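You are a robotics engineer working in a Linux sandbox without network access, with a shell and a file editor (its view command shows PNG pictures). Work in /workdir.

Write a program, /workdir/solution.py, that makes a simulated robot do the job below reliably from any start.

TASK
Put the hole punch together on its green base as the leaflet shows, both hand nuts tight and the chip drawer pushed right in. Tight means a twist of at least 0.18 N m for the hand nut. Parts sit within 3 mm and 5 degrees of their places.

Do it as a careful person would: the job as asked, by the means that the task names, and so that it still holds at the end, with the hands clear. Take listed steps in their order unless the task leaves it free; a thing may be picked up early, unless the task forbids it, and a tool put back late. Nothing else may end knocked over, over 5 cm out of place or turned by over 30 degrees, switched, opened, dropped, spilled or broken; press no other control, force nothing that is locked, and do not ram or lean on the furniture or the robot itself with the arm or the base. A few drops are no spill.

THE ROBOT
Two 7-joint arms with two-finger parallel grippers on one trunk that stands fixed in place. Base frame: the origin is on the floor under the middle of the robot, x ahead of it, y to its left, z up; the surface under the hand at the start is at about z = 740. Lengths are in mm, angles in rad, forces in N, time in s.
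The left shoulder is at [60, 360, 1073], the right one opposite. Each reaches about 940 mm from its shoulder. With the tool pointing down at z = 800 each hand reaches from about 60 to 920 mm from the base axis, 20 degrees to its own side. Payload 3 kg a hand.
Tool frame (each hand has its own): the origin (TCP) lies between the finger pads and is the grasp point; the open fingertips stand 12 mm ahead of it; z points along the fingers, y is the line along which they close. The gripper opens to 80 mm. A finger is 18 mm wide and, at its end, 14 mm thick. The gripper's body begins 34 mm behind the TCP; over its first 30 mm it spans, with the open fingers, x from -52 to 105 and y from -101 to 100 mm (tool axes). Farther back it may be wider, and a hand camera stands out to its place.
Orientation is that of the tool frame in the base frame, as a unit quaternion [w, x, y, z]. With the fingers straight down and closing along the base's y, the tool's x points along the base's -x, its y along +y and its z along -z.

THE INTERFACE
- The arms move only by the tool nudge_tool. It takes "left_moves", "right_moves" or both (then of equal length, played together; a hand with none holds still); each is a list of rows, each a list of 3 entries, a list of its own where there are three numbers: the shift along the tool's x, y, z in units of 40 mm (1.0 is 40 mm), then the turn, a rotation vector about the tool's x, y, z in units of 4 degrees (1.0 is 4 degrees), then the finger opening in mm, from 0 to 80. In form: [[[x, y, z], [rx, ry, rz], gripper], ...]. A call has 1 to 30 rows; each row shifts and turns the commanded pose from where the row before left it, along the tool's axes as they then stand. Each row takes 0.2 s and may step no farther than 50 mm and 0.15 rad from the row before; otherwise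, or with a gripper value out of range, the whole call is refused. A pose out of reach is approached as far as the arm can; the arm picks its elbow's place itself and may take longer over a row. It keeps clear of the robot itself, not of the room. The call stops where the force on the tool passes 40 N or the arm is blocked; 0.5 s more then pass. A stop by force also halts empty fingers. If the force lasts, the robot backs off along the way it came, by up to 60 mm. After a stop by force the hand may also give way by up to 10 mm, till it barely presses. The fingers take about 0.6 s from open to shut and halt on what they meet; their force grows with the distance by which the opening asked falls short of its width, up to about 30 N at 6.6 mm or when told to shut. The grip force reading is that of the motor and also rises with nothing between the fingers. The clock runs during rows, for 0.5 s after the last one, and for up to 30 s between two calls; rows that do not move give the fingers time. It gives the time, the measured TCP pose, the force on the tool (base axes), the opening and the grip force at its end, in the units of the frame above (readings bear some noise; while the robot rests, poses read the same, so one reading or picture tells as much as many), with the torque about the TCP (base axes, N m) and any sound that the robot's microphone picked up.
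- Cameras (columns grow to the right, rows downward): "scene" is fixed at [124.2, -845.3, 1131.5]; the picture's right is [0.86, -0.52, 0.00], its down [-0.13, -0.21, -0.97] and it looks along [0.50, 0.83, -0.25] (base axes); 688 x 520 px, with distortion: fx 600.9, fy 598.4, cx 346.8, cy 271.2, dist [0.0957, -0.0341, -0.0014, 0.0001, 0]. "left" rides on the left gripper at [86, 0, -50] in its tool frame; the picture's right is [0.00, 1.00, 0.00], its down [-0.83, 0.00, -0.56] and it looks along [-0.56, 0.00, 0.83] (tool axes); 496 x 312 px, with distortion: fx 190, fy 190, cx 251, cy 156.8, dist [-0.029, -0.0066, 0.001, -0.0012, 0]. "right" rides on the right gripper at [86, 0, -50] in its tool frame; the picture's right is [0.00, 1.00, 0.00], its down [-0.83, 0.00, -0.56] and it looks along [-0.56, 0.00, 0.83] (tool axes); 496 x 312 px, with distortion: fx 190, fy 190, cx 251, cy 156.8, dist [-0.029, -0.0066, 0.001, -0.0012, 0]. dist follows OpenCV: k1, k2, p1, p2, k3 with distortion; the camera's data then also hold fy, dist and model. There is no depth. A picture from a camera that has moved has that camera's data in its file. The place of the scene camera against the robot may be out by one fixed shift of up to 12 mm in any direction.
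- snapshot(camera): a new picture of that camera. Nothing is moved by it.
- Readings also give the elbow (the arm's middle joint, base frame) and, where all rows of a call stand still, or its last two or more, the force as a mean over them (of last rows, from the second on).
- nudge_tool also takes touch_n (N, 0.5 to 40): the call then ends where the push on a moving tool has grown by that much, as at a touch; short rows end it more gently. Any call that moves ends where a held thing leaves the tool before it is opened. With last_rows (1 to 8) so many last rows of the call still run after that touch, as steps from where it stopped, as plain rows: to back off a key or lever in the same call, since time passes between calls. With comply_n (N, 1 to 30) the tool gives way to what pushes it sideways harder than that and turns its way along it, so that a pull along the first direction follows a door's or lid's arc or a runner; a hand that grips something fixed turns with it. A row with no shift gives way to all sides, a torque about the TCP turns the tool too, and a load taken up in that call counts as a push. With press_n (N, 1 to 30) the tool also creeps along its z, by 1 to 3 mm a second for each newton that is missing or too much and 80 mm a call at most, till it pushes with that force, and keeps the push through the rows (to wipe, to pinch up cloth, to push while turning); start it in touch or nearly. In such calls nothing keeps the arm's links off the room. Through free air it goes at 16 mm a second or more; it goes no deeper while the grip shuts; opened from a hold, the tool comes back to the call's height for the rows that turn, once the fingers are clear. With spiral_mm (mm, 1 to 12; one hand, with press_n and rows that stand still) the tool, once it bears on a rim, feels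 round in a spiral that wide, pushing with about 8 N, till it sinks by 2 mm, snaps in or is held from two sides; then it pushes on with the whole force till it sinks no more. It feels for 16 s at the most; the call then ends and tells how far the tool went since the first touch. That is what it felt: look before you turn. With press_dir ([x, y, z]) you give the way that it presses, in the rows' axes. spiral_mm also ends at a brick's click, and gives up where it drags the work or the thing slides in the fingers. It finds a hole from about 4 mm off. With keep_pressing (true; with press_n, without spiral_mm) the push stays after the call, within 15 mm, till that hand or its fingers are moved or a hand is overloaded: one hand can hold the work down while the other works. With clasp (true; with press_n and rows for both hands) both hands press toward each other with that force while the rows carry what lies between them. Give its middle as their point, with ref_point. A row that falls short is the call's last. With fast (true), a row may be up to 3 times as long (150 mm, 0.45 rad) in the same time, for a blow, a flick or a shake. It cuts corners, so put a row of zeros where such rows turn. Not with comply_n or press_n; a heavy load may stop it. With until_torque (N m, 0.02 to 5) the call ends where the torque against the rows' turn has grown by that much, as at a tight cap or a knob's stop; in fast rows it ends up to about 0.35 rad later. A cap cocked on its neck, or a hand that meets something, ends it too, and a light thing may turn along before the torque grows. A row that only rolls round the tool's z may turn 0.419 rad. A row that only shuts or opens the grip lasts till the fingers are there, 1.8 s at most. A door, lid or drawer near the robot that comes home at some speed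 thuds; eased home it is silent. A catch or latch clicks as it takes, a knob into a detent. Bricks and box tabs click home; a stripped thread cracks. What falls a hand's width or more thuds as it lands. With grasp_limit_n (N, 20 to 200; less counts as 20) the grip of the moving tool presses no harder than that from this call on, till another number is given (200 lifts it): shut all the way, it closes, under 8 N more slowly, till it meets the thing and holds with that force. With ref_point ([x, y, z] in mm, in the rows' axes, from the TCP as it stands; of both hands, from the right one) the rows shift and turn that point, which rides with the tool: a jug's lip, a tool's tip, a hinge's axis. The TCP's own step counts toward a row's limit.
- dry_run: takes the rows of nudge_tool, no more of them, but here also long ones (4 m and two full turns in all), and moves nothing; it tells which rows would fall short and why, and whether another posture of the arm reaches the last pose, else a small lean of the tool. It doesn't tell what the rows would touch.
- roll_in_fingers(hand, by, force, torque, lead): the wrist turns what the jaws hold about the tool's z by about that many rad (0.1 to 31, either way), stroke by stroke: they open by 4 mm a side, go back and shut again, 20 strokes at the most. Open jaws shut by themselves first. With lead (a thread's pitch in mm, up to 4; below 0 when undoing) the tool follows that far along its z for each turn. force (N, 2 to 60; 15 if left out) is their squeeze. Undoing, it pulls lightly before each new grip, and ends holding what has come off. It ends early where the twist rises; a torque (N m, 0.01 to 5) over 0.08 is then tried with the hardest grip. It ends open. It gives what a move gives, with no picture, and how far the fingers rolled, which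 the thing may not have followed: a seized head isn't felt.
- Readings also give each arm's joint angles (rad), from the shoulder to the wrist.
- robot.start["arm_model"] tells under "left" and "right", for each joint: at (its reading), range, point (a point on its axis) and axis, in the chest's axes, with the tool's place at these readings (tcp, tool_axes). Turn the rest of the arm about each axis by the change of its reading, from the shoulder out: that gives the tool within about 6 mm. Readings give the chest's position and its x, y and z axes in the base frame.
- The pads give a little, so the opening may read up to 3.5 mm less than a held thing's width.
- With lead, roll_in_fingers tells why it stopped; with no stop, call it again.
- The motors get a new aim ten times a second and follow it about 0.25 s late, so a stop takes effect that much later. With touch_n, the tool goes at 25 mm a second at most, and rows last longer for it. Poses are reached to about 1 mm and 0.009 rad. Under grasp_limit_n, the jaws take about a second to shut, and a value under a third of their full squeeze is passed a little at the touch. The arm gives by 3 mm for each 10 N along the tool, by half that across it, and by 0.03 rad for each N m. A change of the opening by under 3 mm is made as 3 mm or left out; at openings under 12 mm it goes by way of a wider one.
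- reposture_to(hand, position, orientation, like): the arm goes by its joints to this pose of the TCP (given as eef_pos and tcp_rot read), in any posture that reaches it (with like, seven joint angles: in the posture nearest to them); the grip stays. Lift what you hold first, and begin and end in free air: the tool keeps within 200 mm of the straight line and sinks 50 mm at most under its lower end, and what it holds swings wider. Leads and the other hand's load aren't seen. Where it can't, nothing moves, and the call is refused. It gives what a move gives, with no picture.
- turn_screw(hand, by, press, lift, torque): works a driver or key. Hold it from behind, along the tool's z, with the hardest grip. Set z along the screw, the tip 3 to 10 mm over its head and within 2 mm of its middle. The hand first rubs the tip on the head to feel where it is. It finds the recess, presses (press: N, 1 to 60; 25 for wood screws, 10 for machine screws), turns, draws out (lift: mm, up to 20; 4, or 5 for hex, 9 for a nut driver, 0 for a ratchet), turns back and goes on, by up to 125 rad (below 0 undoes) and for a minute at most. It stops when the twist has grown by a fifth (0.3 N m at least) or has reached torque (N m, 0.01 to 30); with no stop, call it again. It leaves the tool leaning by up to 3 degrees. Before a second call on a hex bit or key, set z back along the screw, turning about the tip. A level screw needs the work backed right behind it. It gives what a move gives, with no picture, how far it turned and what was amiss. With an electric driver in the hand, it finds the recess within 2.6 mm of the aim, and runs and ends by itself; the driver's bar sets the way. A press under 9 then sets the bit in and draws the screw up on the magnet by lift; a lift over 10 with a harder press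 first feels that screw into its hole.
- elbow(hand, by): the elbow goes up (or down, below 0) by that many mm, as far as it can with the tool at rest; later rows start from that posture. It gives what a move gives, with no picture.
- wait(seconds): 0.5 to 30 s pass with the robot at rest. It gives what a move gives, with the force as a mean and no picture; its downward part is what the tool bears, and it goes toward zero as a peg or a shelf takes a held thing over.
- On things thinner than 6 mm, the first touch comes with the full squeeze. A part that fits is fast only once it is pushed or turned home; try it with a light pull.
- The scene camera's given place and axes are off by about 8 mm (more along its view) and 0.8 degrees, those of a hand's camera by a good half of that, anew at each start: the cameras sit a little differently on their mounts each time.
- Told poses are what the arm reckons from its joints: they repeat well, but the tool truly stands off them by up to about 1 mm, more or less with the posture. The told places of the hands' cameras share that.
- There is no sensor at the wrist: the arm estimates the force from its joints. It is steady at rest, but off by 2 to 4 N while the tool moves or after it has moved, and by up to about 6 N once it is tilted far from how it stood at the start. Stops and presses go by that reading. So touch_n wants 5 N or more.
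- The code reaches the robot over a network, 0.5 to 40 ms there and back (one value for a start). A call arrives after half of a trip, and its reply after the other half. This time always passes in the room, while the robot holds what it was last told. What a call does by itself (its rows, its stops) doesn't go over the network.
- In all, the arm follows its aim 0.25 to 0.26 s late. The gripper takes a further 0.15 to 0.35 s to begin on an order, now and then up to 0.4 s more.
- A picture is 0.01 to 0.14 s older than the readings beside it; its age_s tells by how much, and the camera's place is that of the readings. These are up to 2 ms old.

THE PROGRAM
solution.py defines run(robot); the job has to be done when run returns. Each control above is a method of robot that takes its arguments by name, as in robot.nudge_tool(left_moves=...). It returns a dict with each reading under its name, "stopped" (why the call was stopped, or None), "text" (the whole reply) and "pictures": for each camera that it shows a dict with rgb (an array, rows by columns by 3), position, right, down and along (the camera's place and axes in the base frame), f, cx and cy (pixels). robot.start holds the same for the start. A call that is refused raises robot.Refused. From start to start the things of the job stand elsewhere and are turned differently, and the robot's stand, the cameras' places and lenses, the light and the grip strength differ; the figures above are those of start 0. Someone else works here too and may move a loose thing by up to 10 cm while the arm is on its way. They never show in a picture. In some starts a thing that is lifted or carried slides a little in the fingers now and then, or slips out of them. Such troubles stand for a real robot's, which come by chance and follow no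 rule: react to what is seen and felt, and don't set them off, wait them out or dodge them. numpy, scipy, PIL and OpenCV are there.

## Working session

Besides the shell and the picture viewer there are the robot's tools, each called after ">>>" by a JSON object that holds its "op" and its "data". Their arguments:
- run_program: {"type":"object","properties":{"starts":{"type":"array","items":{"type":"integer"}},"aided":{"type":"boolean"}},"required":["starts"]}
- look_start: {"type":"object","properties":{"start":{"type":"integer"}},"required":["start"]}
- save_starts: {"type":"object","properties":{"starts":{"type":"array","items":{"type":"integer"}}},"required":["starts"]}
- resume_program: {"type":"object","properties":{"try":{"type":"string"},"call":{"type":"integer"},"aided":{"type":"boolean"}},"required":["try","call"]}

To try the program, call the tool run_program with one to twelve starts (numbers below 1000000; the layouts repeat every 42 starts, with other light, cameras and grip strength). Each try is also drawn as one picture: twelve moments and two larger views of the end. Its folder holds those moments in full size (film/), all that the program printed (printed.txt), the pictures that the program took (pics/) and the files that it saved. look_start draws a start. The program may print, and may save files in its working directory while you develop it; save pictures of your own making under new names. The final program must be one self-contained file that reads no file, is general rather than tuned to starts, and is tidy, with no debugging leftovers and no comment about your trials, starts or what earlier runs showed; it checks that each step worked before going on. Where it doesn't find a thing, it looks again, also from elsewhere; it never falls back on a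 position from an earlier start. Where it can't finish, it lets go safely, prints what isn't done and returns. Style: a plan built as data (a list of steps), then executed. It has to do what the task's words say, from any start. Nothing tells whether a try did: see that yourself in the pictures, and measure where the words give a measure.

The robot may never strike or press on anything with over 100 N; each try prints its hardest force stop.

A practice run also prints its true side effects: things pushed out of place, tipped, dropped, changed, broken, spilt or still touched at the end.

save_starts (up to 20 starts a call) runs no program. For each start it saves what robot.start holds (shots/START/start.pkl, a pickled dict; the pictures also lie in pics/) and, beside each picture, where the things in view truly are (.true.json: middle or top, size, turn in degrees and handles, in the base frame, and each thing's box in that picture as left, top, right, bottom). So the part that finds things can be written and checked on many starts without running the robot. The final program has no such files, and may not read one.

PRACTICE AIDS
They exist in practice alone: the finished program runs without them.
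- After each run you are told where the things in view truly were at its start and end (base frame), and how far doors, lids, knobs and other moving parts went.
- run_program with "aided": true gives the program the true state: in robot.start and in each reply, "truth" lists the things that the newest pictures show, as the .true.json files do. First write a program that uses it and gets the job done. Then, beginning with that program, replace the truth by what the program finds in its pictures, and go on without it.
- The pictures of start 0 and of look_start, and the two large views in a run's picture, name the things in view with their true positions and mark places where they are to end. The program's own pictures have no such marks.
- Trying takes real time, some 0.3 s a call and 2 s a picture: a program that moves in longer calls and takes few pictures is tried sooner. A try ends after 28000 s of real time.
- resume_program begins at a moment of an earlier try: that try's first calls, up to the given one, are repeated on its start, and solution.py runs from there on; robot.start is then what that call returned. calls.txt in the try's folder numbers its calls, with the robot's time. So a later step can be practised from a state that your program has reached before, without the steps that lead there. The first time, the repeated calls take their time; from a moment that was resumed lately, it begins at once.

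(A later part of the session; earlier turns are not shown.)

```bash
cd /workdir; cat src/70_motion.py
```

```text
# ---------------------------------------------------------------- getting about and looking

# Places of the camera: to the right of the base, behind it and above the table; then yaw and lean.
SURVEY = {
    "right": [(20, -200, 220, 0, 20), (0, -100, 170, 0, -15), (100, 0, 190, 80, 5), (20, 110, 220, 170, 22),
              (300, 30, 230, 90, 15), (250, -200, 220, 0, 20), (430, -170, 250, 0, 20), (330, 60, 240, -60, 10)],
    "left": [(-20, -200, 220, 0, 20), (0, -100, 170, 0, -15), (-100, 0, 190, -80, 5), (-20, 110, 220, -170, 22),
             (-300, 30, 230, -90, 15), (-250, -200, 230, 0, 15), (-200, 0, 240, 60, 10)],
}
AROUND = [(0, -90, 210, 0, -5), (90, 20, 200, 80, 0), (-90, 20, 200, -80, 0)]
FRONT = [(45, -140, 175, 15, -15), (-45, -140, 175, -15, -15)]
PERCHES = (28, 34, 57)
LEAST_SUPPORT = 0.11


class Scout(Bench):
    """Moves the hands about the table and keeps track of what is on it."""

    def __init__(self, hands):
        super().__init__(hands)
        self.just_seen = []

    def high_poses(self, hand, pose):
        """Poses high up and well within reach, in the same direction from the shoulder; the last ones without the lean."""
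        out = unit((pose[:3, 3] - hand.arm.shoulder) * [1, 1, 0])
        return [placed(turned, hand.arm.shoulder * [1, 1, 0] + out * reach + Z * max(1000, pose[2, 3]))
                for turned in (pose, swing(pose[:3, 2], -Z) @ pose) for reach in (480, 640)]

    def glide(self, hand, target, joints, points, relief):
        """Goes over everything to the target if the arm gets there in about that posture; else gives None."""
        for winding in (0, 1, -1):
            path = arch(hand.pose, target, points, relief, winding)
            passed = hand.arm.track(hand.joints, path)
            if passed is not None and (joints is None or np.abs(passed[-1] - joints).max() < 0.7) \
                    and relief.room(forearms(hand.arm, passed)).min() > 0:
                return hand.follow(path)
        return None

    def travel(self, hand, target, joints=None):
        """Takes a hand and its load to the target, with the other hand out of the way; tells whether it got there."""
        for other in self.hands:
            if other is not hand:
                self.park(other)
        return self.go(hand, target, joints)

    def go(self, hand, target, joints=None):
        points = np.concatenate([BODY, fingers(hand.width), fingers(max(hand.opening, hand.width)),
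                                 *([apply(hand.load.pose, hand.load.kind.points)] if hand.load else [])])
        relief = Relief(self.things)
        joints = hand.arm.postures(target[None])[0][0] if joints is None else joints
        arrived = self.glide(hand, target, joints, points, relief)
        if arrived is None:
            note("reposture", hand.side, hand.joints, joints)  #D
            if all(self.glide(hand, high, None, points, relief) is None for high in self.high_poses(hand, hand.pose)):
                hand.rise(max(10, 950 - hand.pose[2, 3]))
            for high in self.high_poses(hand, target):
                if arrived is None and not hand.stopped:
                    way_in = hand.arm.track(joints, arch(high, target, points, relief)[::-1])
                    if way_in is not None and hand.reposture(high, way_in[-1]):
                        arrived = self.glide(hand, target, None, points, relief)
        if not arrived or distance(hand.pose, target) > 3: note("travel", arrived, hand.stopped, hand.pose[:3, 3], target[:3, 3])  #D
        return bool(arrived) and distance(hand.pose, target) < 8

    def park(self, hand):
        parked = shift(380, np.sign(hand.arm.shoulder[1]) * 480, 1080) @ DOWN
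        if distance(hand.pose, parked) > 40:
            self.go(hand, parked)

    def look_from(self, hand, centre, places):
        """Pictures from places around a point of the table, as near to them as the arm gets."""
        views, relief, hand.opening = [], Relief(self.things), 80.0
        for right, back, height, yaw, lean in places:
            tool = shift(centre[0] + back, centre[1] - right, TABLE + height) @ spin(Z, yaw) @ spin(Y, lean) @ DOWN
            tool = tool @ shift(*-hand.mount[:3, 3])
            inward = unit((hand.arm.shoulder - tool[:3, 3]) * [1, 1, 0])
            tools = np.array([shift(*inward * way) @ tool for way in range(0, 300, 15)])
            tools[:, 2, 3] += (relief.shortfall(spread_over(tools, np.r_[BODY, fingers(80)]))[:, -1] + 15).clip(0)
            joints, slack = hand.arm.postures(tools)
            usable = np.flatnonzero((slack > 0.12) & (relief.room(forearms(hand.arm, joints)) == len(MARGINS)))
            if len(usable) and self.travel(hand, tools[usable[0]], joints[usable[0]]):
                views.append(hand.look())
        return views

    def look_all_over(self, centre):
        return [view for hand in reversed(self.hands) for view in self.look_from(hand, centre, SURVEY[hand.side])]

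    def whole_table(self):
        return Area(self.base.pose[:3, 3] - [330, 570, 0], self.base.pose[:3, 3] + [300, 560, 0])

    def find_base(self, views):
        """The base, as well as cameras that aren't calibrated yet can tell, with its slot toward the robot."""
        guessed = guesses(BASE, views, Area((350, -450), (950, 450)), [], 3, BASE.lifts)
        found = [confirm(guess, views, [], (8, 8, 0, 0, 0, 5)) for guess in guessed]
        if not found:
            return None
        pose = max(found, key=lambda base: base.support).pose
        pose[2, 3] = TABLE
        return Thing(BASE, pose if pose[0, 1] > 0 else pose @ spin(Z, 180))

    def survey(self, _step):
        views = [hand.look() for hand in self.hands]
        for _ in range(3):
            guess = self.find_base(views)
            centre = guess.middle if guess else np.array([620, 0, TABLE])
            views = self.look_all_over(centre)
            for hand in self.hands:
                hand.learn_table([view for view in views if view.hand is hand])
            guess = self.find_base(views)
            if guess and np.linalg.norm((guess.middle - centre)[:2]) < 40:
                self.base = calibrate(guess, views)
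                note("base", self.base.pose[:3, 3], bearing(self.base.pose[:3, 0]), self.base.support)  #D
                if self.base.support > 0.2:
                    self.things = [self.base]
                    return self.take_stock(views, self.whole_table(), first=True)
        raise Unfinished("the green base was not found")

    def refit(self, thing, views, others, spread=(2, 2, 0.7, 2, 2, 4), least=LEAST_SUPPORT):
        """The thing where the views show it now, or None if it is no longer about there."""
        seen = rested(confirm(thing, views, others, spread), views, others)
        note("  refit", thing.kind.name, "%.2f" % seen.support, seen.middle, seen.middle - thing.middle, "tilt %.0f" % seen.tilt)  #D
        return seen if seen.support > least * thing.kind.plainness else None

    def sits(self, kind, seat, views, others, least=LEAST_SUPPORT):
        """Whether the views show a thing of that kind in the seat."""
        seen = confirm(Thing(kind, seat), views, others, (1, 1, 1.5, 1.5, 1.5, 1), (6, 3, 2))
        note("  sits", kind.name, "%.2f" % seen.support, seen.middle, seen.middle - apply(seat, kind.middle), "tilt %.0f" % seen.tilt)  #D
        off = np.linalg.norm(seen.middle - apply(seat, kind.middle))
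        return seen.support > least * kind.plainness and off < 2.8 and seen.tilt < 7

    def shown(self, thing, views):
        """How many times over the nearer views show the thing."""
        blockers = solids_of(neighbours(thing, self.things))
        return sum(visible_points(thing, view, blockers)[1] for view in views
                   if np.linalg.norm(thing.middle - view.camera[:3, 3]) < 330)

    def missing(self, kind):
        return STOCK[kind] - sum(thing.kind is kind and not self.doubted(thing) for thing in self.things)

    def take_stock(self, views, area, first=False, least=LEAST_SUPPORT):
        """Checks the loose things that the views show well, and looks in the area for all that are missing."""
        before = list(self.things)
        for thing in self.loose():
            if self.shown(thing, views) > 1.2:
                self.replace(thing, self.refit(thing, views, self.without(thing), least=0.7 * least))
        for kind in STOCK:
            if first and kind is NUT:
                self.things += find_clutter(views, area, self.things)
            if kind in FITTING and not first and not any(self.free_seats(FITTING[other]) for other in kinds_before(kind)):
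                self.look_at_seats(FITTING[kind], views, least)
            on_base = Area(self.base.middle - [50, 115, 0], self.base.middle + [50, 115, 0])
            for where, lifts in [(area, kind.lifts)] + [(on_base, PERCHES)] * (kind in FITTING and not first):
                if self.missing(kind) > 0:
                    found = search(kind, views, where, self.things, self.missing(kind), lifts)
                    note("  found", kind.name, self.missing(kind), lifts, *[(t.middle.round(), round(t.support, 2)) for t in found])  #D
                    self.things += [thing for thing in found if thing.support > least]
        self.just_seen = self.without(*before)

    def look_at_seats(self, step, views, least):
        """Takes note of parts that sit in seats thought to be free, or that stand there on the rim of their hole."""
        for seat in self.free_seats(step):
            there = next((thing for thing in self.loose(step.kind) if np.linalg.norm(thing.middle - apply(seat, step.kind.middle)) < 8), None)
            if (there or self.missing(step.kind) > 0) and self.sits(step.kind, seat, views, self.without(there), least):
                self.enter_seated(there, step.kind, seat)
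            elif step.rim and self.missing(step.kind) > 0:
                on_rim = shift(z=step.mouth - step.rim) @ seat
                self.things += [Thing(step.kind, on_rim)] * bool(self.sits(step.kind, on_rim, views, self.things))

    def nearest_hand(self, point):
        return min(self.hands, key=lambda hand: np.linalg.norm(hand.arm.shoulder - point))

    def look_around(self, point, places=AROUND, forget=None):
        note("look_around", point)  #D
        views = self.look_from(self.nearest_hand(point), point, places)
        self.replace(forget, None)
        self.take_stock(views, Area(point - 170, point + 170))

    def look_afresh(self, thing):
        """Looks for a thing around its place as if it had never been seen."""
        self.look_around(thing.middle, forget=thing)

    def look_for(self, kind):
        """Looks all over the table for a missing part, from ever other places and with ever less doubt."""
        views = []
        for offset, least in (((0, 0, 0), LEAST_SUPPORT), ((-90, 70, 0), 0.08), ((40, -80, 0), 0.055)):
            note("look_for", kind.name)  #D
            views += self.look_all_over(self.base.middle + offset)
            self.take_stock(views, self.whole_table(), least=least)
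            if self.missing(kind) <= 0 or not all(map(self.doubted, self.loose(kind))):
                break

    def uncovered(self, kind):
        """The seated things of a kind that have no pin or bar on them yet."""
        return [thing for thing in self.seated if thing.kind is kind and not any(
            other.kind is BAR or other.kind is PIN and 5 < distance(other.pose, thing.pose) < 20 for other in self.seated)]

    def check_row(self):
        """Looks at the pins and springs from the front; those that are gone from their seats are looked for."""
        views, places, count = [], [FRONT, AROUND], len(self.seated)
        for kind, least in ((PIN, 0.07), (SPRING, LEAST_SUPPORT)):
            for thing in self.uncovered(kind):
                while thing in self.seated and not (views and self.sits(kind, thing.pose, views, self.without(thing), least)):
                    if places:
                        views += self.look_from(self.nearest_hand(self.base.middle), self.base.middle, places.pop(0))
                    else:
                        self.replace(thing, None)
        if len(self.seated) < count:
            self.take_stock(views, Area(self.base.middle - 200, self.base.middle + 200))
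```

```bash
cd /workdir; cat src/80_job.py
```

```text
# ---------------------------------------------------------------- the work

HOVER = 42.0
TOUCH = 8.0
STANDOFF = 4.0
FEELING_GIVE = 1.2
THREAD_PITCH = 1.25
FREE_QUARTER_TURNS = 22
TIGHT_TORQUE = 0.35


class Job(Scout):
    """Carries out the steps of the plan."""

    def sight(self, thing, way):
        """Brings the hand over a thing. Gives the thing as it lies now, or None if it isn't about there."""
        hand, sure, self.just_seen = way.take.hand, thing in self.just_seen, []
        hand.opening = way.take.opening
        if not self.travel(hand, shift(z=HOVER) @ way.take.tool, way.take.joints):
            hand.misses.append(way.take.tool)
            return None
        views = [hand.look()]
        seen = self.refit(way.thing, views, self.without(thing))
        if seen and np.linalg.norm(seen.middle - thing.middle) < 5:
            return squared(seen)
        return way.thing if sure or self.shown(thing, views) < 0.3 else None

    def take(self, thing, way):
        """Grips a thing, which becomes the hand's load if that works."""
        hand, hold, seen = way.take.hand, way.hold, self.sight(thing, way)
        if not seen:
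            return self.look_afresh(thing)
        tool = seen.pose @ hold.tool
        if distance(tool, way.take.tool) > 1 and not stances([hand], shift(z=0.5) @ tool[None], hold.width, Relief(self.without(thing))):
            note("  no longer clear")  #D
            return self.replace(thing, seen)
        hand.follow([shift(z=24) @ tool] * 2)
        hand.follow([shift(z=height) @ tool for height in (22, 15, 8, 3, 0, 0)], touch_n=TOUCH)
        note("  at grip", hand.pose[:3, 3] - tool[:3, 3], hand.stopped[:20])  #D
        if distance(hand.pose, tool) < 2.5:
            slip = apply(inverse(tool), hand.pose[:3, 3]) * [1, 0, 1]
            hand.grip(0)
            note("  width", hand.width, hand.force)  #D
            if hold.width - 5 < hand.width < hold.width + 4 or hold.use == "lift" and hand.width > 2:
                hand.load = Thing(thing.kind, shift(*-slip) @ inverse(hold.tool))
                return self.replace(thing, None)
            hand.grip(way.take.opening)
        hand.misses.append(tool)
        hand.rise(HOVER)
        return self.look_afresh(thing)

    def in_hand(self, load, view, by_sight):
        """The load as the view shows it between the fingers. How far off it is, a small one shows poorly.

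        The top of a spring looks like the tip of the pin above it, so a pin is never taken to have come out farther.
        """
        now = Thing(load.kind, view.tool @ load.pose)
        others, grip = neighbours(now, self.things), view.tool @ shift(z=6)
        ray = placed(swing(Z, now.middle - view.camera[:3, 3]), grip[:3, 3])
        near = fit(now, [view], others, (1.2, 1.2, 0.2, 0.3, 0.3, 1.5), (6, 3, 2), ray)
        seen = likelier(near, fit(now, [view], others, (2, 0.5, 2, 1, 5, 1), (12, 8, 5, 3, 2), grip))
        note("  in hand %.2f" % seen.support, "" if seen is near else "FREE(%.2f)" % near.support, (inverse(view.tool) @ seen.pose)[:3, 3] - load.pose[:3, 3], turn_vector(inverse(view.tool) @ seen.pose @ inverse(load.pose)))  #D
        if load.kind is PIN:
            seen.pose = seen.pose @ shift(z=max(0, (inverse(seen.pose) @ now.pose)[2, 3] - 1))
        believed = seen.support > LEAST_SUPPORT and (by_sight or seen is not near)
        return Thing(load.kind, inverse(view.tool) @ seen.pose) if believed else load

    def correction(self, kind, view, point, *blockers):
        """How the part of the punch that the view shows near a point stands off its known place."""
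        known = next(thing for thing in (self.base, *self.seated) if thing.kind is kind)
        others = neighbours(known, self.things) + list(blockers)
        seen = fit(known, [view], others, (0.8, 0.8, 0.4, 0.1, 0.1, 0.3), (4, 2), shift(*point))
        note("  correction %.2f" % seen.support, apply(seen.pose @ inverse(known.pose), point) - point)  #D
        return seen.pose @ inverse(known.pose) if seen.support > LEAST_SUPPORT else np.eye(4)

    def line_up(self, hand, goal, step):
        """Brings the load to the goal by sight."""
        load, kind = hand.load, hand.load.kind
        marks = np.array([0 * Z] if kind.round else [hole.pose[:3, 3] for hole in kind.holes] or kind.solids[0].corners)
        for attempt in range(6):
            if not hand.load:
                break
            if attempt < 1 + step.by_sight:
                view = hand.look()
                hand.load = self.in_hand(load, view, step.by_sight)
                held = Thing(kind, view.tool @ hand.load.pose)
                aim = self.correction(step.on, view, goal[:3, 3], held) @ goal if step.by_sight else goal
            now = hand.pose @ hand.load.pose
            if kind.round:
                aim = placed(swing(now[:3, 2], aim[:3, 2]) @ now, aim[:3, 3])
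            errors = apply(aim, marks) - apply(now, marks)
            note("  off", errors[np.linalg.norm(errors, axis=1).argmax()], "%.1f" % angle_between(now[:3, 2], aim[:3, 2]))  #D
            if np.hypot(*errors.T[:2]).max() < step.play * (1 + attempt / 6) and np.abs(errors[:, 2]).max() < 1 \
                    and angle_between(now[:3, 2], aim[:3, 2]) < 2.5:
                break
            hand.ease(aim @ inverse(hand.load.pose))

    def push_in(self, hand, step, depth):
        """Pushes the load straight in, and feels for the hole if it stops on its rim; tells whether it got in."""
        inward, start = self.base.pose[:3, :3] @ step.way, hand.pose
        rim, doubt = STANDOFF + step.rim, 2.3 + step.reserve
        hand.follow([shift(*inward * way_in) @ start for way_in in (2, 4, 6, *np.arange(depth, 6.5, -4)[::-1], depth)], touch_n=step.force)
        gone = (hand.pose[:3, 3] - start[:3, 3]) @ inward
        note("  insert", "%.1f of %.1f" % (gone, depth), hand.pose[:3, 3] - start[:3, 3], hand.force, hand.stopped[30:90])  #D
        if hand.load and abs(gone - rim) < doubt and inward[2]:
            hand.feel_in(inward)
            gone = (hand.pose[:3, 3] - start[:3, 3]) @ inward - FEELING_GIVE
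            note("  feel", "%.1f" % gone, hand.pose[:3, 3] - start[:3, 3], hand.force, hand.stopped[30:90])  #D
        if gone > max(rim + doubt, 0.8 * depth):
            return True
        hand.slide(shift(*inward * ((start[:3, 3] - hand.pose[:3, 3]) @ inward)) @ hand.pose, 5)
        return False

    def insert(self, hand, way):
        """Brings the load into its seat; tells whether it got in."""
        step = FITTING[way.thing.kind]
        depth = STANDOFF + step.mouth + step.reserve - (way.give.tool[2, 3] - (way.goal @ way.hold.tool)[2, 3])
        before = shift(*self.base.pose[:3, :3] @ step.way * -(step.mouth + STANDOFF)) @ way.goal
        if not self.travel(hand, before @ inverse(hand.load.pose), way.give.joints):
            return False
        for _ in range(step.tries):
            if hand.load:
                self.line_up(hand, before, step)
            if hand.load: truth(hand, step.kind, hand.pose @ hand.load.pose, way.goal)  #D
            if hand.load and self.push_in(hand, step, depth):
                return True
        return False

    def drag(self, hand, way):
        hand.rise(2)
        hand.slide(shift(*(way.goal - way.thing.pose)[:3, 3]) @ hand.pose, 8, touch_n=2 * TOUCH)
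        return hand.rise(-2)

    def put_down(self, hand, stance):
        arrived = self.travel(hand, shift(z=22) @ stance.tool, stance.joints)
        if arrived:
            hand.follow([shift(z=height) @ stance.tool for height in (15, 8, 3, 0, 0)], touch_n=TOUCH)
        return arrived

    def move(self, thing, way, fits):
        """Takes a thing to its seat or to another place, and sees where it ends."""
        note("MOVE", thing.kind.name, "fit" if fits else way.hold.use, way.take.hand.side, thing.middle, "->", way.goal[:3, 3], "w", way.hold.width, way.take.opening, way.give.opening, "cost %.0f %.0f %.0f" % (way.hold.cost, way.take.cost, way.give.cost))  #D
        hand = way.take.hand
        self.take(thing, way)
        if not hand.load:
            return
        if way.hold.use == "drag":
            done = self.drag(hand, way)
        else:
            done = hand.rise(HOVER) and hand.load and (self.insert(hand, way) if fits else self.put_down(hand, way.give))
        if not hand.load:
            hand.rise(HOVER)
            self.look_around(hand.pose[:3, 3])
        elif done:
            self.let_go(hand, way.give.opening, way.goal if fits else None)
        else:
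            hand.misses.append(way.give.tool)
            self.get_rid_of(hand)
        if fits:
            self.check_row()

    def get_rid_of(self, hand):
        """Puts the load down in a free place, from where it can be taken afresh."""
        note("get rid")  #D
        relief, kind, hold = Relief(self.things), hand.load.kind, Hold(inverse(hand.load.pose), hand.width, 0, "lift")
        hand.rise(15)
        for tilt, first in itertools.product(kind.lies[:2], (0, 60, 120)):
            places = free_places(kind, tilt, self.base, relief)[first:first + 60]
            stance = len(places) and stances([hand], letting_go(places, kind, hold), hold.width, relief).get(hand)
            if not hand.load or stance and self.put_down(hand, stance):
                break
        if hand.load:
            self.let_go(hand, min(hold.width + 14, 80), None)
        else:
            self.look_around(hand.pose[:3, 3])

    def let_go(self, hand, opening, seat):
        """Opens, draws back and looks where the load has ended."""
        left, hand.load = Thing(hand.load.kind, hand.pose @ hand.load.pose), None
        hand.grip(opening)
        hand.rise(HOVER)
        views = [hand.look()]
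        if seat is not None and self.sits(left.kind, seat, views, self.things):
            self.enter_seated(None, left.kind, seat)
        elif seat is not None:
            self.things.append(Thing(left.kind, seat))
            self.look_around(left.middle, FRONT + AROUND)
        elif seen := self.refit(left, views, self.things, (4, 4, 3, 4, 4, 8)):
            self.things.append(seen)
        else:
            self.things.append(left)
            self.look_afresh(left)
        truth(hand, left.kind, self.things[-1].pose, None)  #D

    def fit(self, step):
        """Fills the step's seats, after any earlier seats that have come free again."""
        dead_ends = 0
        for _ in range(8 + 5 * len(step.seats)):
            for kind in kinds_before(step.kind):
                if self.free_seats(FITTING[kind]):
                    self.fit(FITTING[kind])
            dump_state(self, self.number)  #D
            if not self.free_seats(step):
                return
            if all(map(self.doubted, self.loose(step.kind))):
                self.look_for(step.kind)
            choice = self.free_seats(step) and self.loose(step.kind) and self.next_move(step)
            if choice:
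                self.move(*choice)
            elif self.free_seats(step):
                dead_ends += 1 if self.loose(step.kind) else 2
                if dead_ends > 4:
                    raise Unfinished(f"no {step.kind.name} was found in a place where it can be taken")
                for part in self.loose(step.kind):
                    self.nearest_hand(part.middle).misses.append(part.pose)
                    self.look_afresh(part)
        raise Unfinished(f"a {step.kind.name} would not go in")

    def make_room(self, _step):
        for kind in (NUT, SPRING, PIN, BAR, DRAWER):
            for _ in range(2 * STOCK[kind]):
                choice = next(((part, way) for part in self.loose(kind) if (way := self.early_move(part))), None)
                if choice is None:
                    break
                self.move(*choice, fits=False)

    def tighten(self, step):
        for seat in self.seats(step):
            nut = min((thing for thing in self.seated if thing.kind is NUT), key=lambda nut: distance(nut.pose, seat))
            if not any(self.screw_down(nut, seat) for _ in range(2)):
                raise Unfinished("a hand nut would not go tight")
            self.enter_seated(nut, NUT, seat)

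    def screw_down(self, nut, seat):
        """Turns a nut by quarter turns across the row, where the fingers clear the posts; tells whether it is tight."""
        strokes = np.array([[seat @ shift(z=19) @ spin(Z, middle + side) @ DOWN for side in (45, 30, 0, -45)] for middle in (0, 180)])
        options = []
        for hand, stroke in itertools.product(self.hands, strokes):
            joints, slack = hand.arm.postures(stroke)
            merit = slack.min().clip(max=0.45) - np.linalg.norm(hand.arm.shoulder - seat[:3, 3]) / 2000
            options.append((merit - (np.ptp(joints[:, 6]) > 2), hand, stroke, joints))
        _, hand, stroke, joints = max(options, key=lambda option: option[0])
        hand.opening = 42.0
        if not self.travel(hand, shift(z=30) @ stroke[2], joints[2]):
            return False
        wide, narrow, across, _ = self.correction(BASE, hand.look(), seat[:3, 3]) @ stroke
        hand.slide(across, 8, touch_n=2 * TOUCH)
        for _ in range(FREE_QUARTER_TURNS):
            hand.roll_to(wide)
            hand.follow([wide, *(wide @ spin(Z, angle) for angle in range(0, 91, 15))], [hand.opening] + [0] * 7)
            note("  stroke", hand.width, hand.force, hand.torque[2], hand.stopped[:40])  #D
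        held = 0
        for _ in range(16):
            hand.roll_to(narrow)
            hand.follow([narrow] * 2)
            held = held + 1 if hand.twist(65, TIGHT_TORQUE, THREAD_PITCH) else 0
            note("  twist", held, "%.0f" % wrapped(heading(narrow) - heading(hand.pose)), hand.stopped[:60])  #D
            if held == 2:
                break
        hand.roll_to(across)
        hand.rise(HOVER)
        down = held == 2 and self.sits(NUT, seat, [hand.look()], self.without(nut), 0.04)
        return down or held == 2 and self.sits(NUT, seat, self.look_from(hand, seat[:3, 3], AROUND), self.without(nut), 0.04)

    def push_home(self, step):
        """Pushes on the end of the drawer's handle with shut fingers, harder if the drawer stays short."""
        seat = self.seats(step)[0]
        drawer = next(thing for thing in self.seated if thing.kind is DRAWER)
        inward = seat[:3, 1]
        ends = np.array([seat @ shift(0, -58, 15) @ spin(X, 10) @ spin(Z, yaw) @ DOWN for yaw in (90, 270)])
        options = stances(self.hands, ends, 2, Relief(self.without(drawer)))
        hand = min(options, key=lambda hand: options[hand].cost, default=self.nearest_hand(seat[:3, 3]))
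        end = options[hand].tool if options else ends[0]
        note("push", options and options[hand].cost)  #D
        for force in (15, 25, 38):
            hand.opening = 0.0
            if self.travel(hand, shift(*-inward * 42) @ end):
                hand.slide(shift(*inward * force / 3) @ end, 4, touch_n=force)
            short = (end[:3, 3] - hand.pose[:3, 3]) @ inward
            note("  pushed", short, hand.force, hand.stopped[:30])  #D
            hand.slide(shift(*-inward * 30) @ hand.pose, 15)
            hand.opening = 80.0
            hand.rise(HOVER)
            seen = fit(Thing(DRAWER, seat), [hand.look()], self.without(drawer), (2, 2, 0.5, 0.3, 0.3, 1))
            note("  drawer", seen.support, seen.pose[:3, 3] - seat[:3, 3])  #D
            truth(hand, DRAWER, seat, seat)  #D
            if short < 1.5 and seen.support > LEAST_SUPPORT and distance(seen.pose, seat) < 2.5:
                return self.enter_seated(drawer, DRAWER, seat)
        raise Unfinished("the chip drawer stays short of its place")

    def stand_clear(self):
        for hand in self.hands:
            if hand.load:
                self.get_rid_of(hand)
            self.park(hand)


def run(robot):
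    job = Job([Hand(robot, side) for side in SIDES])
    first = load_state(job)  #D
    for number, step in enumerate(PLAN):
        if number < first: continue  #D
        job.number = number  #D
        try:
            dump_state(job, number)  #D
            note("STEP", step.words)  #D
            getattr(job, step.action)(step)
        except Exception as trouble:
            note("UNFINISHED", trouble, _tb.format_exc())  #D
            print(f"Not done, because {trouble}:", "; ".join(step.words for step in PLAN[number:]))
            break
    job.stand_clear()
```

```bash
cd /workdir; grep -n "" runs/039_start151/notes.txt | sed -n '/MOVE hand nut/,+14p' | cut -c1-250 | head -40; sed -n 136,150p runs/039_start151/calls.txt | cut -c1-250; grep -h "LOST" runs/*/notes.txt | cut -c1-100 | wc -l;  grep "LOST" runs/03*/notes.txt | cut -c1-130
```

```text
95:136 MOVE hand nut fit right [ 567.9 -358.   747.9] -> [642.   28.5 804. ] w 30 42.0 42.0 cost 0 0 0
96:137 travel True  [ 379.5  481.1 1077.2] [ 380.  480. 1080.]
97:139   refit hand nut 0.30 [ 568.  -357.5  748. ] [0.1 0.5 0.1] tilt 0
98:141   at grip [ 0.4  0.2 -0.5] 
99:142   width 29.3 [ 0.7 -0.1  1.3]
100:143 reposture right [-0.2  0.4  0.2  2.4 -0.2  0.4  1.7] [ 0.6  0.8  0.   1.6 -0.   0.8 -3.1]
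101:145 SOUND heard: thud
102:145 LOST hand nut [ 534.4 -287.7 1000.7] 0.0 stopped (right hand): the held thing left the tool; the commanded pose is now th
103:145 travel None stopped (right hand): the held thing left the tool; the commanded pose is now the measured one [ 534.4 -287.7 1000.7] [642.2  28.6 831.5]
104:146 SOUND heard: thud, thud
105:146 look_around [ 534.6 -287.9 1042.5]
106:152   refit hand nut 0.35 [ 729.7 -293.6  752.2] [ 0.2  0.  -0.1] tilt 22
107:152   refit spring 0.44 [ 527.3 -237.2  746. ] [ 0.6 -0.4  0.1] tilt 90
108:152   sits hand nut 0.00 [642.1  28.6 812.6] [0.1 0.1 0.6] tilt 0
109:152   sits hand nut 0.00 [ 641.6 -127.3  812.8] [-0.5  0.3  0.8] tilt 0
112:152 MOVE hand nut fit right [ 729.7 -293.6  752.2] -> [642.   28.5 804. ] w 30 42.0 42.0 cost 0 0 0
113:155   refit hand nut 0.26 [ 730.1 -294.   752.7] [ 0.3 -0.4  0.5] tilt 20
114:157   at grip [-0.4 -0.5 -0.3] 
115:158   width 28.9 [-2.6  0.7 -0.5]
116:159 reposture right [-0.3  1.1  0.6  1.2 -0.5  1.4 -2.6] [ 0.6  0.8  0.   1.6 -0.   0.8 -3.1]
117:163   in hand 0.35  [0.2 0.2 0.3] [-0.7  0.1  0.5]
118:163   correction 0.25 [-0.3 -0.4  0.1]
119:163   off [-1.2 -0.8 -0.7] 0.9
120:165   in hand 0.34  [0.2 0.3 0.3] [-0.7  0.1  0.5]
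121:165   correction 0.22 [-0.3 -0.3  0.1]
122:165   off [ 0.4 -0.3 -0.1] 0.4
123:166   insert 9.3 of 10.0 [ 0.9  0.  -9.3] [-1.7 -0.5  0.2]  the force on the tool changed by as much as was asked; the 
124:169   sits hand nut 0.30 [642.2  28.5 812.5] [0.2 0.  0.5] tilt 1
125:169 look_for hand nut
126:182 reposture right [ 0.7  0.2 -0.6  2.4  0.2  1.   0. ] [-0.2  0.2 -0.   2.2 -0.1  1.1 -0.2]
136 311.1 s snapshot
137 317.2 s nudge_tool
138 321.6 s nudge_tool
139 321.6 s snapshot
140 322.7 s nudge_tool
141 324.6 s nudge_tool
142 326.3 s nudge_tool
143 327.4 s nudge_tool
144 330.5 s nudge_tool
145 333.5 s reposture_to
146 334.7 s nudge_tool
147 337.7 s nudge_tool
148 337.7 s snapshot
149 341.8 s nudge_tool
150 341.9 s snapshot
39
runs/031_start1/notes.txt:85 LOST spacer [ 614.9 -161.8  807.3] 0.0 stopped in row 3 (left hand): the held thing left the tool; th
runs/031_start2/notes.txt:130 LOST pin [ 423.7 -109.3  783.8] 0.0 stopped in row 25 (right hand): the held thing left the tool; th
runs/031_start41/notes.txt:110 LOST pin [545.8 126.7 795.1] 0.0 stopped in row 5 (left hand): the held thing left the tool; the co
runs/031_start41/notes.txt:667 LOST pin [ 510.   137.  1013.1] 0.0 stopped (left hand): the held thing left the tool; the commande
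runs/031_start41/notes.txt:682 LOST pin [466.9 -42.8 875.2] 0.0 stopped in row 6 (right hand): the held thing left the tool; the c
runs/031_start5/notes.txt:418 LOST spring [665.4  31.6 872.8] 0.0 stopped in row 9 (left hand): the held thing left the tool; the 
runs/031_start5/notes.txt:493 LOST spring [546.3 -14.8 871. ] 0.0 stopped in row 6 (right hand): the held thing left the tool; the
runs/031_start5/notes.txt:538 LOST pin [525.5 -49.4 779.8] 0.0 stopped in row 20 (right hand): the held thing left the tool; the c
runs/033_start1/notes.txt:151 LOST hand nut [ 656.9 -227.7  800.4] 0.0 stopped in row 3 (right hand): the held thing left the tool
runs/033_start1/notes.txt:401 LOST pin [588.2  27.  879.6] 0.0 stopped in row 16 (right hand): the held thing left the tool; the c
runs/033_start3/notes.txt:432 LOST pin [422.9  59.2 789. ] 0.0 stopped in row 2 (left hand): the held thing left the tool; the com
runs/033_start4/notes.txt:368 LOST pin [582.4   9.4 881.5] 0.0 stopped in row 13 (left hand): the held thing left the tool; the co
runs/033_start41/notes.txt:123 LOST pin [705.1 122.3 843.6] 0.0 stopped in row 5 (left hand): the held thing left the tool; the co
runs/033_start5/notes.txt:419 LOST spring [638.1 -41.2 871.9] 0.0 stopped in row 6 (right hand): the held thing left the tool; the
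runs/034_start132/notes.txt:455 LOST pin [569.   46.1 831.4] 0.0 stopped in row 1 (left hand): the held thing left the tool; the c
runs/034_start136/notes.txt:89 LOST spacer [ 509.2  192.8 1000. ] 0.0 stopped (left hand): the held thing left the tool; the comma
runs/034_start136/notes.txt:377 LOST spring [ 669.4 -209.9  893. ] 0.0 stopped in row 4 (right hand): the held thing left the tool
runs/034_start136/notes.txt:500 LOST pin [ 357.7 -111.1  799.6] 0.0 stopped in row 3 (left hand): the held thing left the tool; th
runs/034_start140/notes.txt:122 LOST guide block [409.7 -30.5 806.6] 33.8 stopped in row 3 (left hand): the held thing left the to
runs/034_start140/notes.txt:312 LOST spring [ 658.  -158.9  886.4] 0.0 stopped in row 6 (right hand): the held thing left the tool
runs/034_start140/notes.txt:519 LOST spring [444.   29.4 838.9] 0.0 stopped in row 19 (left hand): the held thing left the tool; t
runs/034_start140/notes.txt:537 LOST spring [446.1  25.5 811.9] 0.0 stopped in row 22 (left hand): the held thing left the tool; t
runs/034_start140/notes.txt:630 LOST spring [443.1  29.4 839.7] 0.0 stopped in row 19 (left hand): the held thing left the tool; t
runs/034_start141/notes.txt:40 LOST die plate [705.2 285.2 801.2] 33.6 stopped in row 3 (left hand): the held thing left the tool;
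runs/034_start141/notes.txt:358 LOST spring [592.5  93.3 872.6] 0.0 stopped in row 9 (left hand): the held thing left the tool; th
runs/035_start140/notes.txt:74 LOST pin [ 362.9 -201.9  799.7] 0.0 stopped in row 3 (right hand): the held thing left the tool; th
runs/035_start140/notes.txt:126 LOST pin [411.9 -14.8 799.7] 0.0 stopped in row 1 (right hand): the held thing left the tool; the 
runs/037_start140/notes.txt:64 LOST spring [329.7  75.3 795.2] 0.0 stopped in row 30 (right hand): the held thing left the tool; t
runs/039_start146/notes.txt:462 LOST pin [345.7 -33.8 989.2] 0.0 stopped (right hand): the held thing left the tool; the commanded
runs/039_start148/notes.txt:103 LOST pin [654.6 208.8 795.2] 0.0 
runs/039_start148/notes.txt:375 LOST spring [447.4 -61.  875.6] 0.0 stopped in row 13 (left hand): the held thing left the tool; t
runs/039_start148/notes.txt:512 LOST press bar [664.   58.8 819.2] 0.0 stopped in row 1 (left hand): the held thing left the tool;
runs/039_start149/notes.txt:115 LOST hand nut [ 649.8 -160.9  840.5] 0.0 stopped in row 7 (right hand): the held thing left the to
runs/039_start150/notes.txt:107 LOST guide block [614.  414.9 848.2] 0.0 stopped in row 4 (left hand): the held thing left the too
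runs/039_start150/notes.txt:316 LOST spring [728.1 123.3 807.3] 0.0 stopped in row 3 (left hand): the held thing left the tool; th
runs/039_start150/notes.txt:520 LOST pin [414.4  41.5 799.9] 0.0 stopped in row 3 (left hand): the held thing left the tool; the c
runs/039_start150/notes.txt:568 LOST pin [407.6  70.1 798.4] 0.0 stopped in row 3 (right hand): the held thing left the tool; the 
runs/039_start150/notes.txt:606 LOST press bar [459.2 172.2 811.9] 24.6 stopped in row 3 (left hand): the held thing left the tool
runs/039_start151/notes.txt:145 LOST hand nut [ 534.4 -287.7 1000.7] 0.0 stopped (right hand): the held thing left the tool; the c
```

```bash
cd /workdir; for d in runs/039_*; do echo $d $(grep -c reposture $d/notes.txt) $(grep -c LOST $d/notes.txt) $(grep -c "get rid" $d/notes.txt) $(grep -c "travel None" $d/notes.txt) $(grep -c "MOVE" $d/notes.txt) $(tail -1 $d/calls.txt | cut -c1-40); done
```

```text
runs/039_start143 16 0 1 0 22 570 1263.6 s nudge_tool
runs/039_start144 14 0 0 0 21 520 1141.6 s nudge_tool
runs/039_start145 12 0 0 0 22 534 1214.6 s nudge_tool
runs/039_start146 14 1 2 1 25 613 1375.8 s nudge_tool
runs/039_start147 9 0 0 0 23 540 1200.3 s nudge_tool
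runs/039_start148 17 3 0 0 22 562 1279.4 s nudge_tool
runs/039_start149 11 1 0 0 19 501 1078.1 s nudge_tool
runs/039_start150 16 5 3 0 29 661 1471.4 s nudge_tool
runs/039_start151 32 1 0 1 9 732 1768.8 s nudge_tool
runs/039_start152 26 0 0 0 1 410 938.4 s nudge_tool
```

```bash
cd /workdir; for d in runs/039_*; do grep -v "refit\|correction\|  off\|travel True" $d/notes.txt | awk '/MOVE/{m=$0} /reposture/{ if (prev ~ /  width|get rid/) print substr(m,1,60), "|", $0} {prev=$0}' ; done | cut -c1-200; cat runs/039_*/notes.txt | grep -c "  width"
```

```text
63 MOVE spacer fit left [ 564.4 -160.9  758.3] -> [642.5 178 | 70 reposture left [ 0.4  1.   0.6  1.4 -0.6  0.9 -0.5] [ 0.3  0.6  0.   2.  -0.   0.5 -2.8]
374 MOVE spring lift left [571.6 154.8 752.9] -> [480.5  75. | 380 reposture left [-0.1  0.5  0.4  2.2 -0.4  0.5  0.6] [ 0.6  0.5  0.   2.3 -0.   0.3 -3.1]
408 MOVE pin fit right [ 455.  -125.3  745.3] -> [620.5 116. | 417 reposture right [ 0.6  0.3  0.   2.6 -2.3  0.7 -0.2] [ 0.6  0.7  0.1  1.9  0.  -0.1 -0.1]
488 MOVE pin fit right [508.1   4.  745.3] -> [620.5  52.2 7 | 497 reposture right [ 1.   0.5 -0.2  2.2 -1.7  0.4 -0.7] [-0.1  0.8  0.8  1.9  0.7  0.1 -1.6]
512 MOVE pin fit left [381.5  49.9 745.3] -> [620.5 148.2 77 | 518 reposture left [ 1.   0.3 -0.1  2.6 -1.9  0.6 -0.4] [-0.   0.5  0.2  2.1  1.   0.7 -2.3]
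89 MOVE pin lift right [ 617.9 -180.4  753.3] -> [476.2  12. | 95 reposture right [ 0.7  0.6 -0.4  2.1  0.4  0.6 -1.3] [ 0.8  0.6  0.   2.2 -0.   0.4  1.3]
411 MOVE pin fit left [379.8  75.5 745.3] -> [569.9  33.8 77 | 417 reposture left [ 0.6  0.4  0.4  2.5 -1.4  1.  -0.3] [ 0.2  0.5  0.3  2.1  1.   0.5 -2. ]
431 MOVE pin fit right [457.  -48.5 745.3] -> [569.9   1.8 7 | 442 reposture right [ 1.   0.4 -0.1  2.4 -1.4  0.6 -0.6] [ 0.3  0.5  0.3  2.   1.2  0.5 -2.2]
88 MOVE spring lift left [643.  -69.9 752.9] -> [ 454.9 -100 | 95 reposture left [ 0.2  1.   0.6  1.4 -0.6  0.9 -0.8] [ 0.9  0.7  0.   2.  -0.   0.5 -3.1]
394 MOVE pin fit right [ 525.6 -174.   745.3] -> [669.9  65. | 401 reposture right [0.1 0.4 0.  2.3 1.5 0.8 0.5] [ 0.4  0.8  0.2  1.8  0.1 -0.  -0.3]
417 MOVE pin fit left [534.1 149.3 745.3] -> [669.9  33.8 77 | 423 reposture left [-0.8  0.8  0.9  2.3  0.7  0.4  0.8] [ 0.1  0.7  0.3  1.8  0.7  0.6 -1.8]
78 MOVE pin lift left [735.  187.8 745.2] -> [479.7  -0.1 74 | 84 reposture left [ 0.   0.8  0.2  1.5 -0.3  0.8  0.2] [ 0.8  0.6  0.   2.1 -0.   0.4 -2.4]
91 MOVE pin lift left [655.4 230.6 745.4] -> [525.9  63.1 74 | 99 reposture left [ 0.2  0.6  0.   2.  -0.   0.6  1.6] [ 0.6  0.6  0.   2.3 -0.   0.3 -1.5]
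449 MOVE pin fit right [429.2  49.4 745.3] -> [669.7  52.4 7 | 460 reposture right [ 1.1  0.6 -0.1  2.1 -1.   0.8 -0.7] [ 0.1  0.9  0.6  1.8  0.7  0.2 -1.6]
472 MOVE pin fit right [344.6 -48.1 745.3] -> [669.7  52.4 7 | 481 reposture right [ 1.   0.4  0.1  2.4 -1.1  0.9 -0.4] [ 0.1  0.9  0.6  1.8  0.7  0.2 -1.6]
129 MOVE pin lift right [ 764.4 -391.7  745.3] -> [342.1 -71 | 135 reposture right [-0.4  0.9  0.5  1.6 -0.5  0.8 -2.1] [ 0.9  0.4  0.   2.6 -0.   0.1 -1.2]
408 MOVE pin fit right [ 428.1 -284.3  745.4] -> [569.9 -34. | 414 reposture right [-0.7  0.5  0.6  2.4  0.5  1.   0.5] [ 0.2  0.5  0.3  2.1  1.   0.5 -2. ]
426 MOVE pin fit left [330.4  51.8 745.3] -> [430.  125.2 74 | 435 reposture left [ 0.8  0.4  0.3  2.3 -0.7  1.  -0.3] [0.3 0.4 0.1 2.5 1.6 0.5 0.4]
462 MOVE pin fit right [331.1 -50.5 745.3] -> [569.8 -98.4 7 | 470 reposture right [ 1.1  0.4 -0.1  2.4 -0.7  0.8 -0.5] [ 0.4  0.4  0.   2.3  2.1  0.5 -2.6]
485 MOVE pin fit left [ 371.8 -195.6  745.3] -> [569.9  -2.4 | 492 reposture left [ 0.8  1.1  0.5  1.1 -0.4  1.5  0.2] [ 0.2  0.6  0.2  2.   1.5  0.7 -2.5]
81 MOVE pin lift right [714.9 -77.3 745.5] -> [454.7 -25.3 7 | 88 reposture right [ 0.4  0.9  0.   1.4 -0.   0.8  0.6] [ 0.7  0.5  0.   2.4 -0.   0.3 -2.4]
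296 MOVE spring fit right [ 723.5 -368.6  752.9] -> [570.3   | 303 reposture right [-0.   0.7 -0.   1.7  0.   0.7  1.5] [ 0.7  0.7  0.   1.7 -0.   0.7 -2.4]
422 MOVE pin fit right [431.5 -21.6 745.3] -> [570.3 115.6 7 | 431 reposture right [ 1.   0.4 -0.1  2.4 -1.9  0.7 -0.4] [ 0.2  0.7  0.5  2.   0.4  0.1 -1.1]
445 MOVE pin fit left [331.7 -49.8 745.3] -> [570.3  83.6 77 | 451 reposture left [ 0.8  0.4  0.5  2.4 -1.7  1.  -0.4] [ 0.1  0.5  0.3  2.2  1.   0.5 -2.1]
381 MOVE pin fit left [498.6  -0.6 745.4] -> [570.1  33.8 77 | 387 reposture left [ 0.9  0.5 -0.1  2.2 -1.8  0.5 -0.6] [ 0.5  0.5  0.1  2.1  2.   0.3 -2.4]
404 MOVE pin fit right [392.   19.  745.3] -> [570.2   1.8 7 | 413 reposture right [ 1.   0.5  0.1  2.2 -1.1  0.9 -0.6] [ 0.2  0.6  0.3  2.   1.2  0.5 -2.2]
34 MOVE die plate fit left [573.1 325.9 750.7] -> [580.4 149 | 42 reposture left [ 0.   0.4  0.   2.5 -0.  -0.  -3.1] [0.1 0.5 0.2 2.2 0.4 0.4 1.5]
66 MOVE spacer fit right [ 564.1 -310.7  758.5] -> [ 642.  - | 74 reposture right [ 0.1  0.4  0.   2.4 -0.   0.4  1.4] [ 0.4  0.7  0.   1.9 -0.   0.6 -3. ]
136 MOVE hand nut fit right [ 567.9 -358.   747.9] -> [642.  | 143 reposture right [-0.2  0.4  0.2  2.4 -0.2  0.4  1.7] [ 0.6  0.8  0.   1.6 -0.   0.8 -3.1]
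152 MOVE hand nut fit right [ 729.7 -293.6  752.2] -> [642.  | 159 reposture right [-0.3  1.1  0.6  1.2 -0.5  1.4 -2.6] [ 0.6  0.8  0.   1.6 -0.   0.8 -3.1]
187
```

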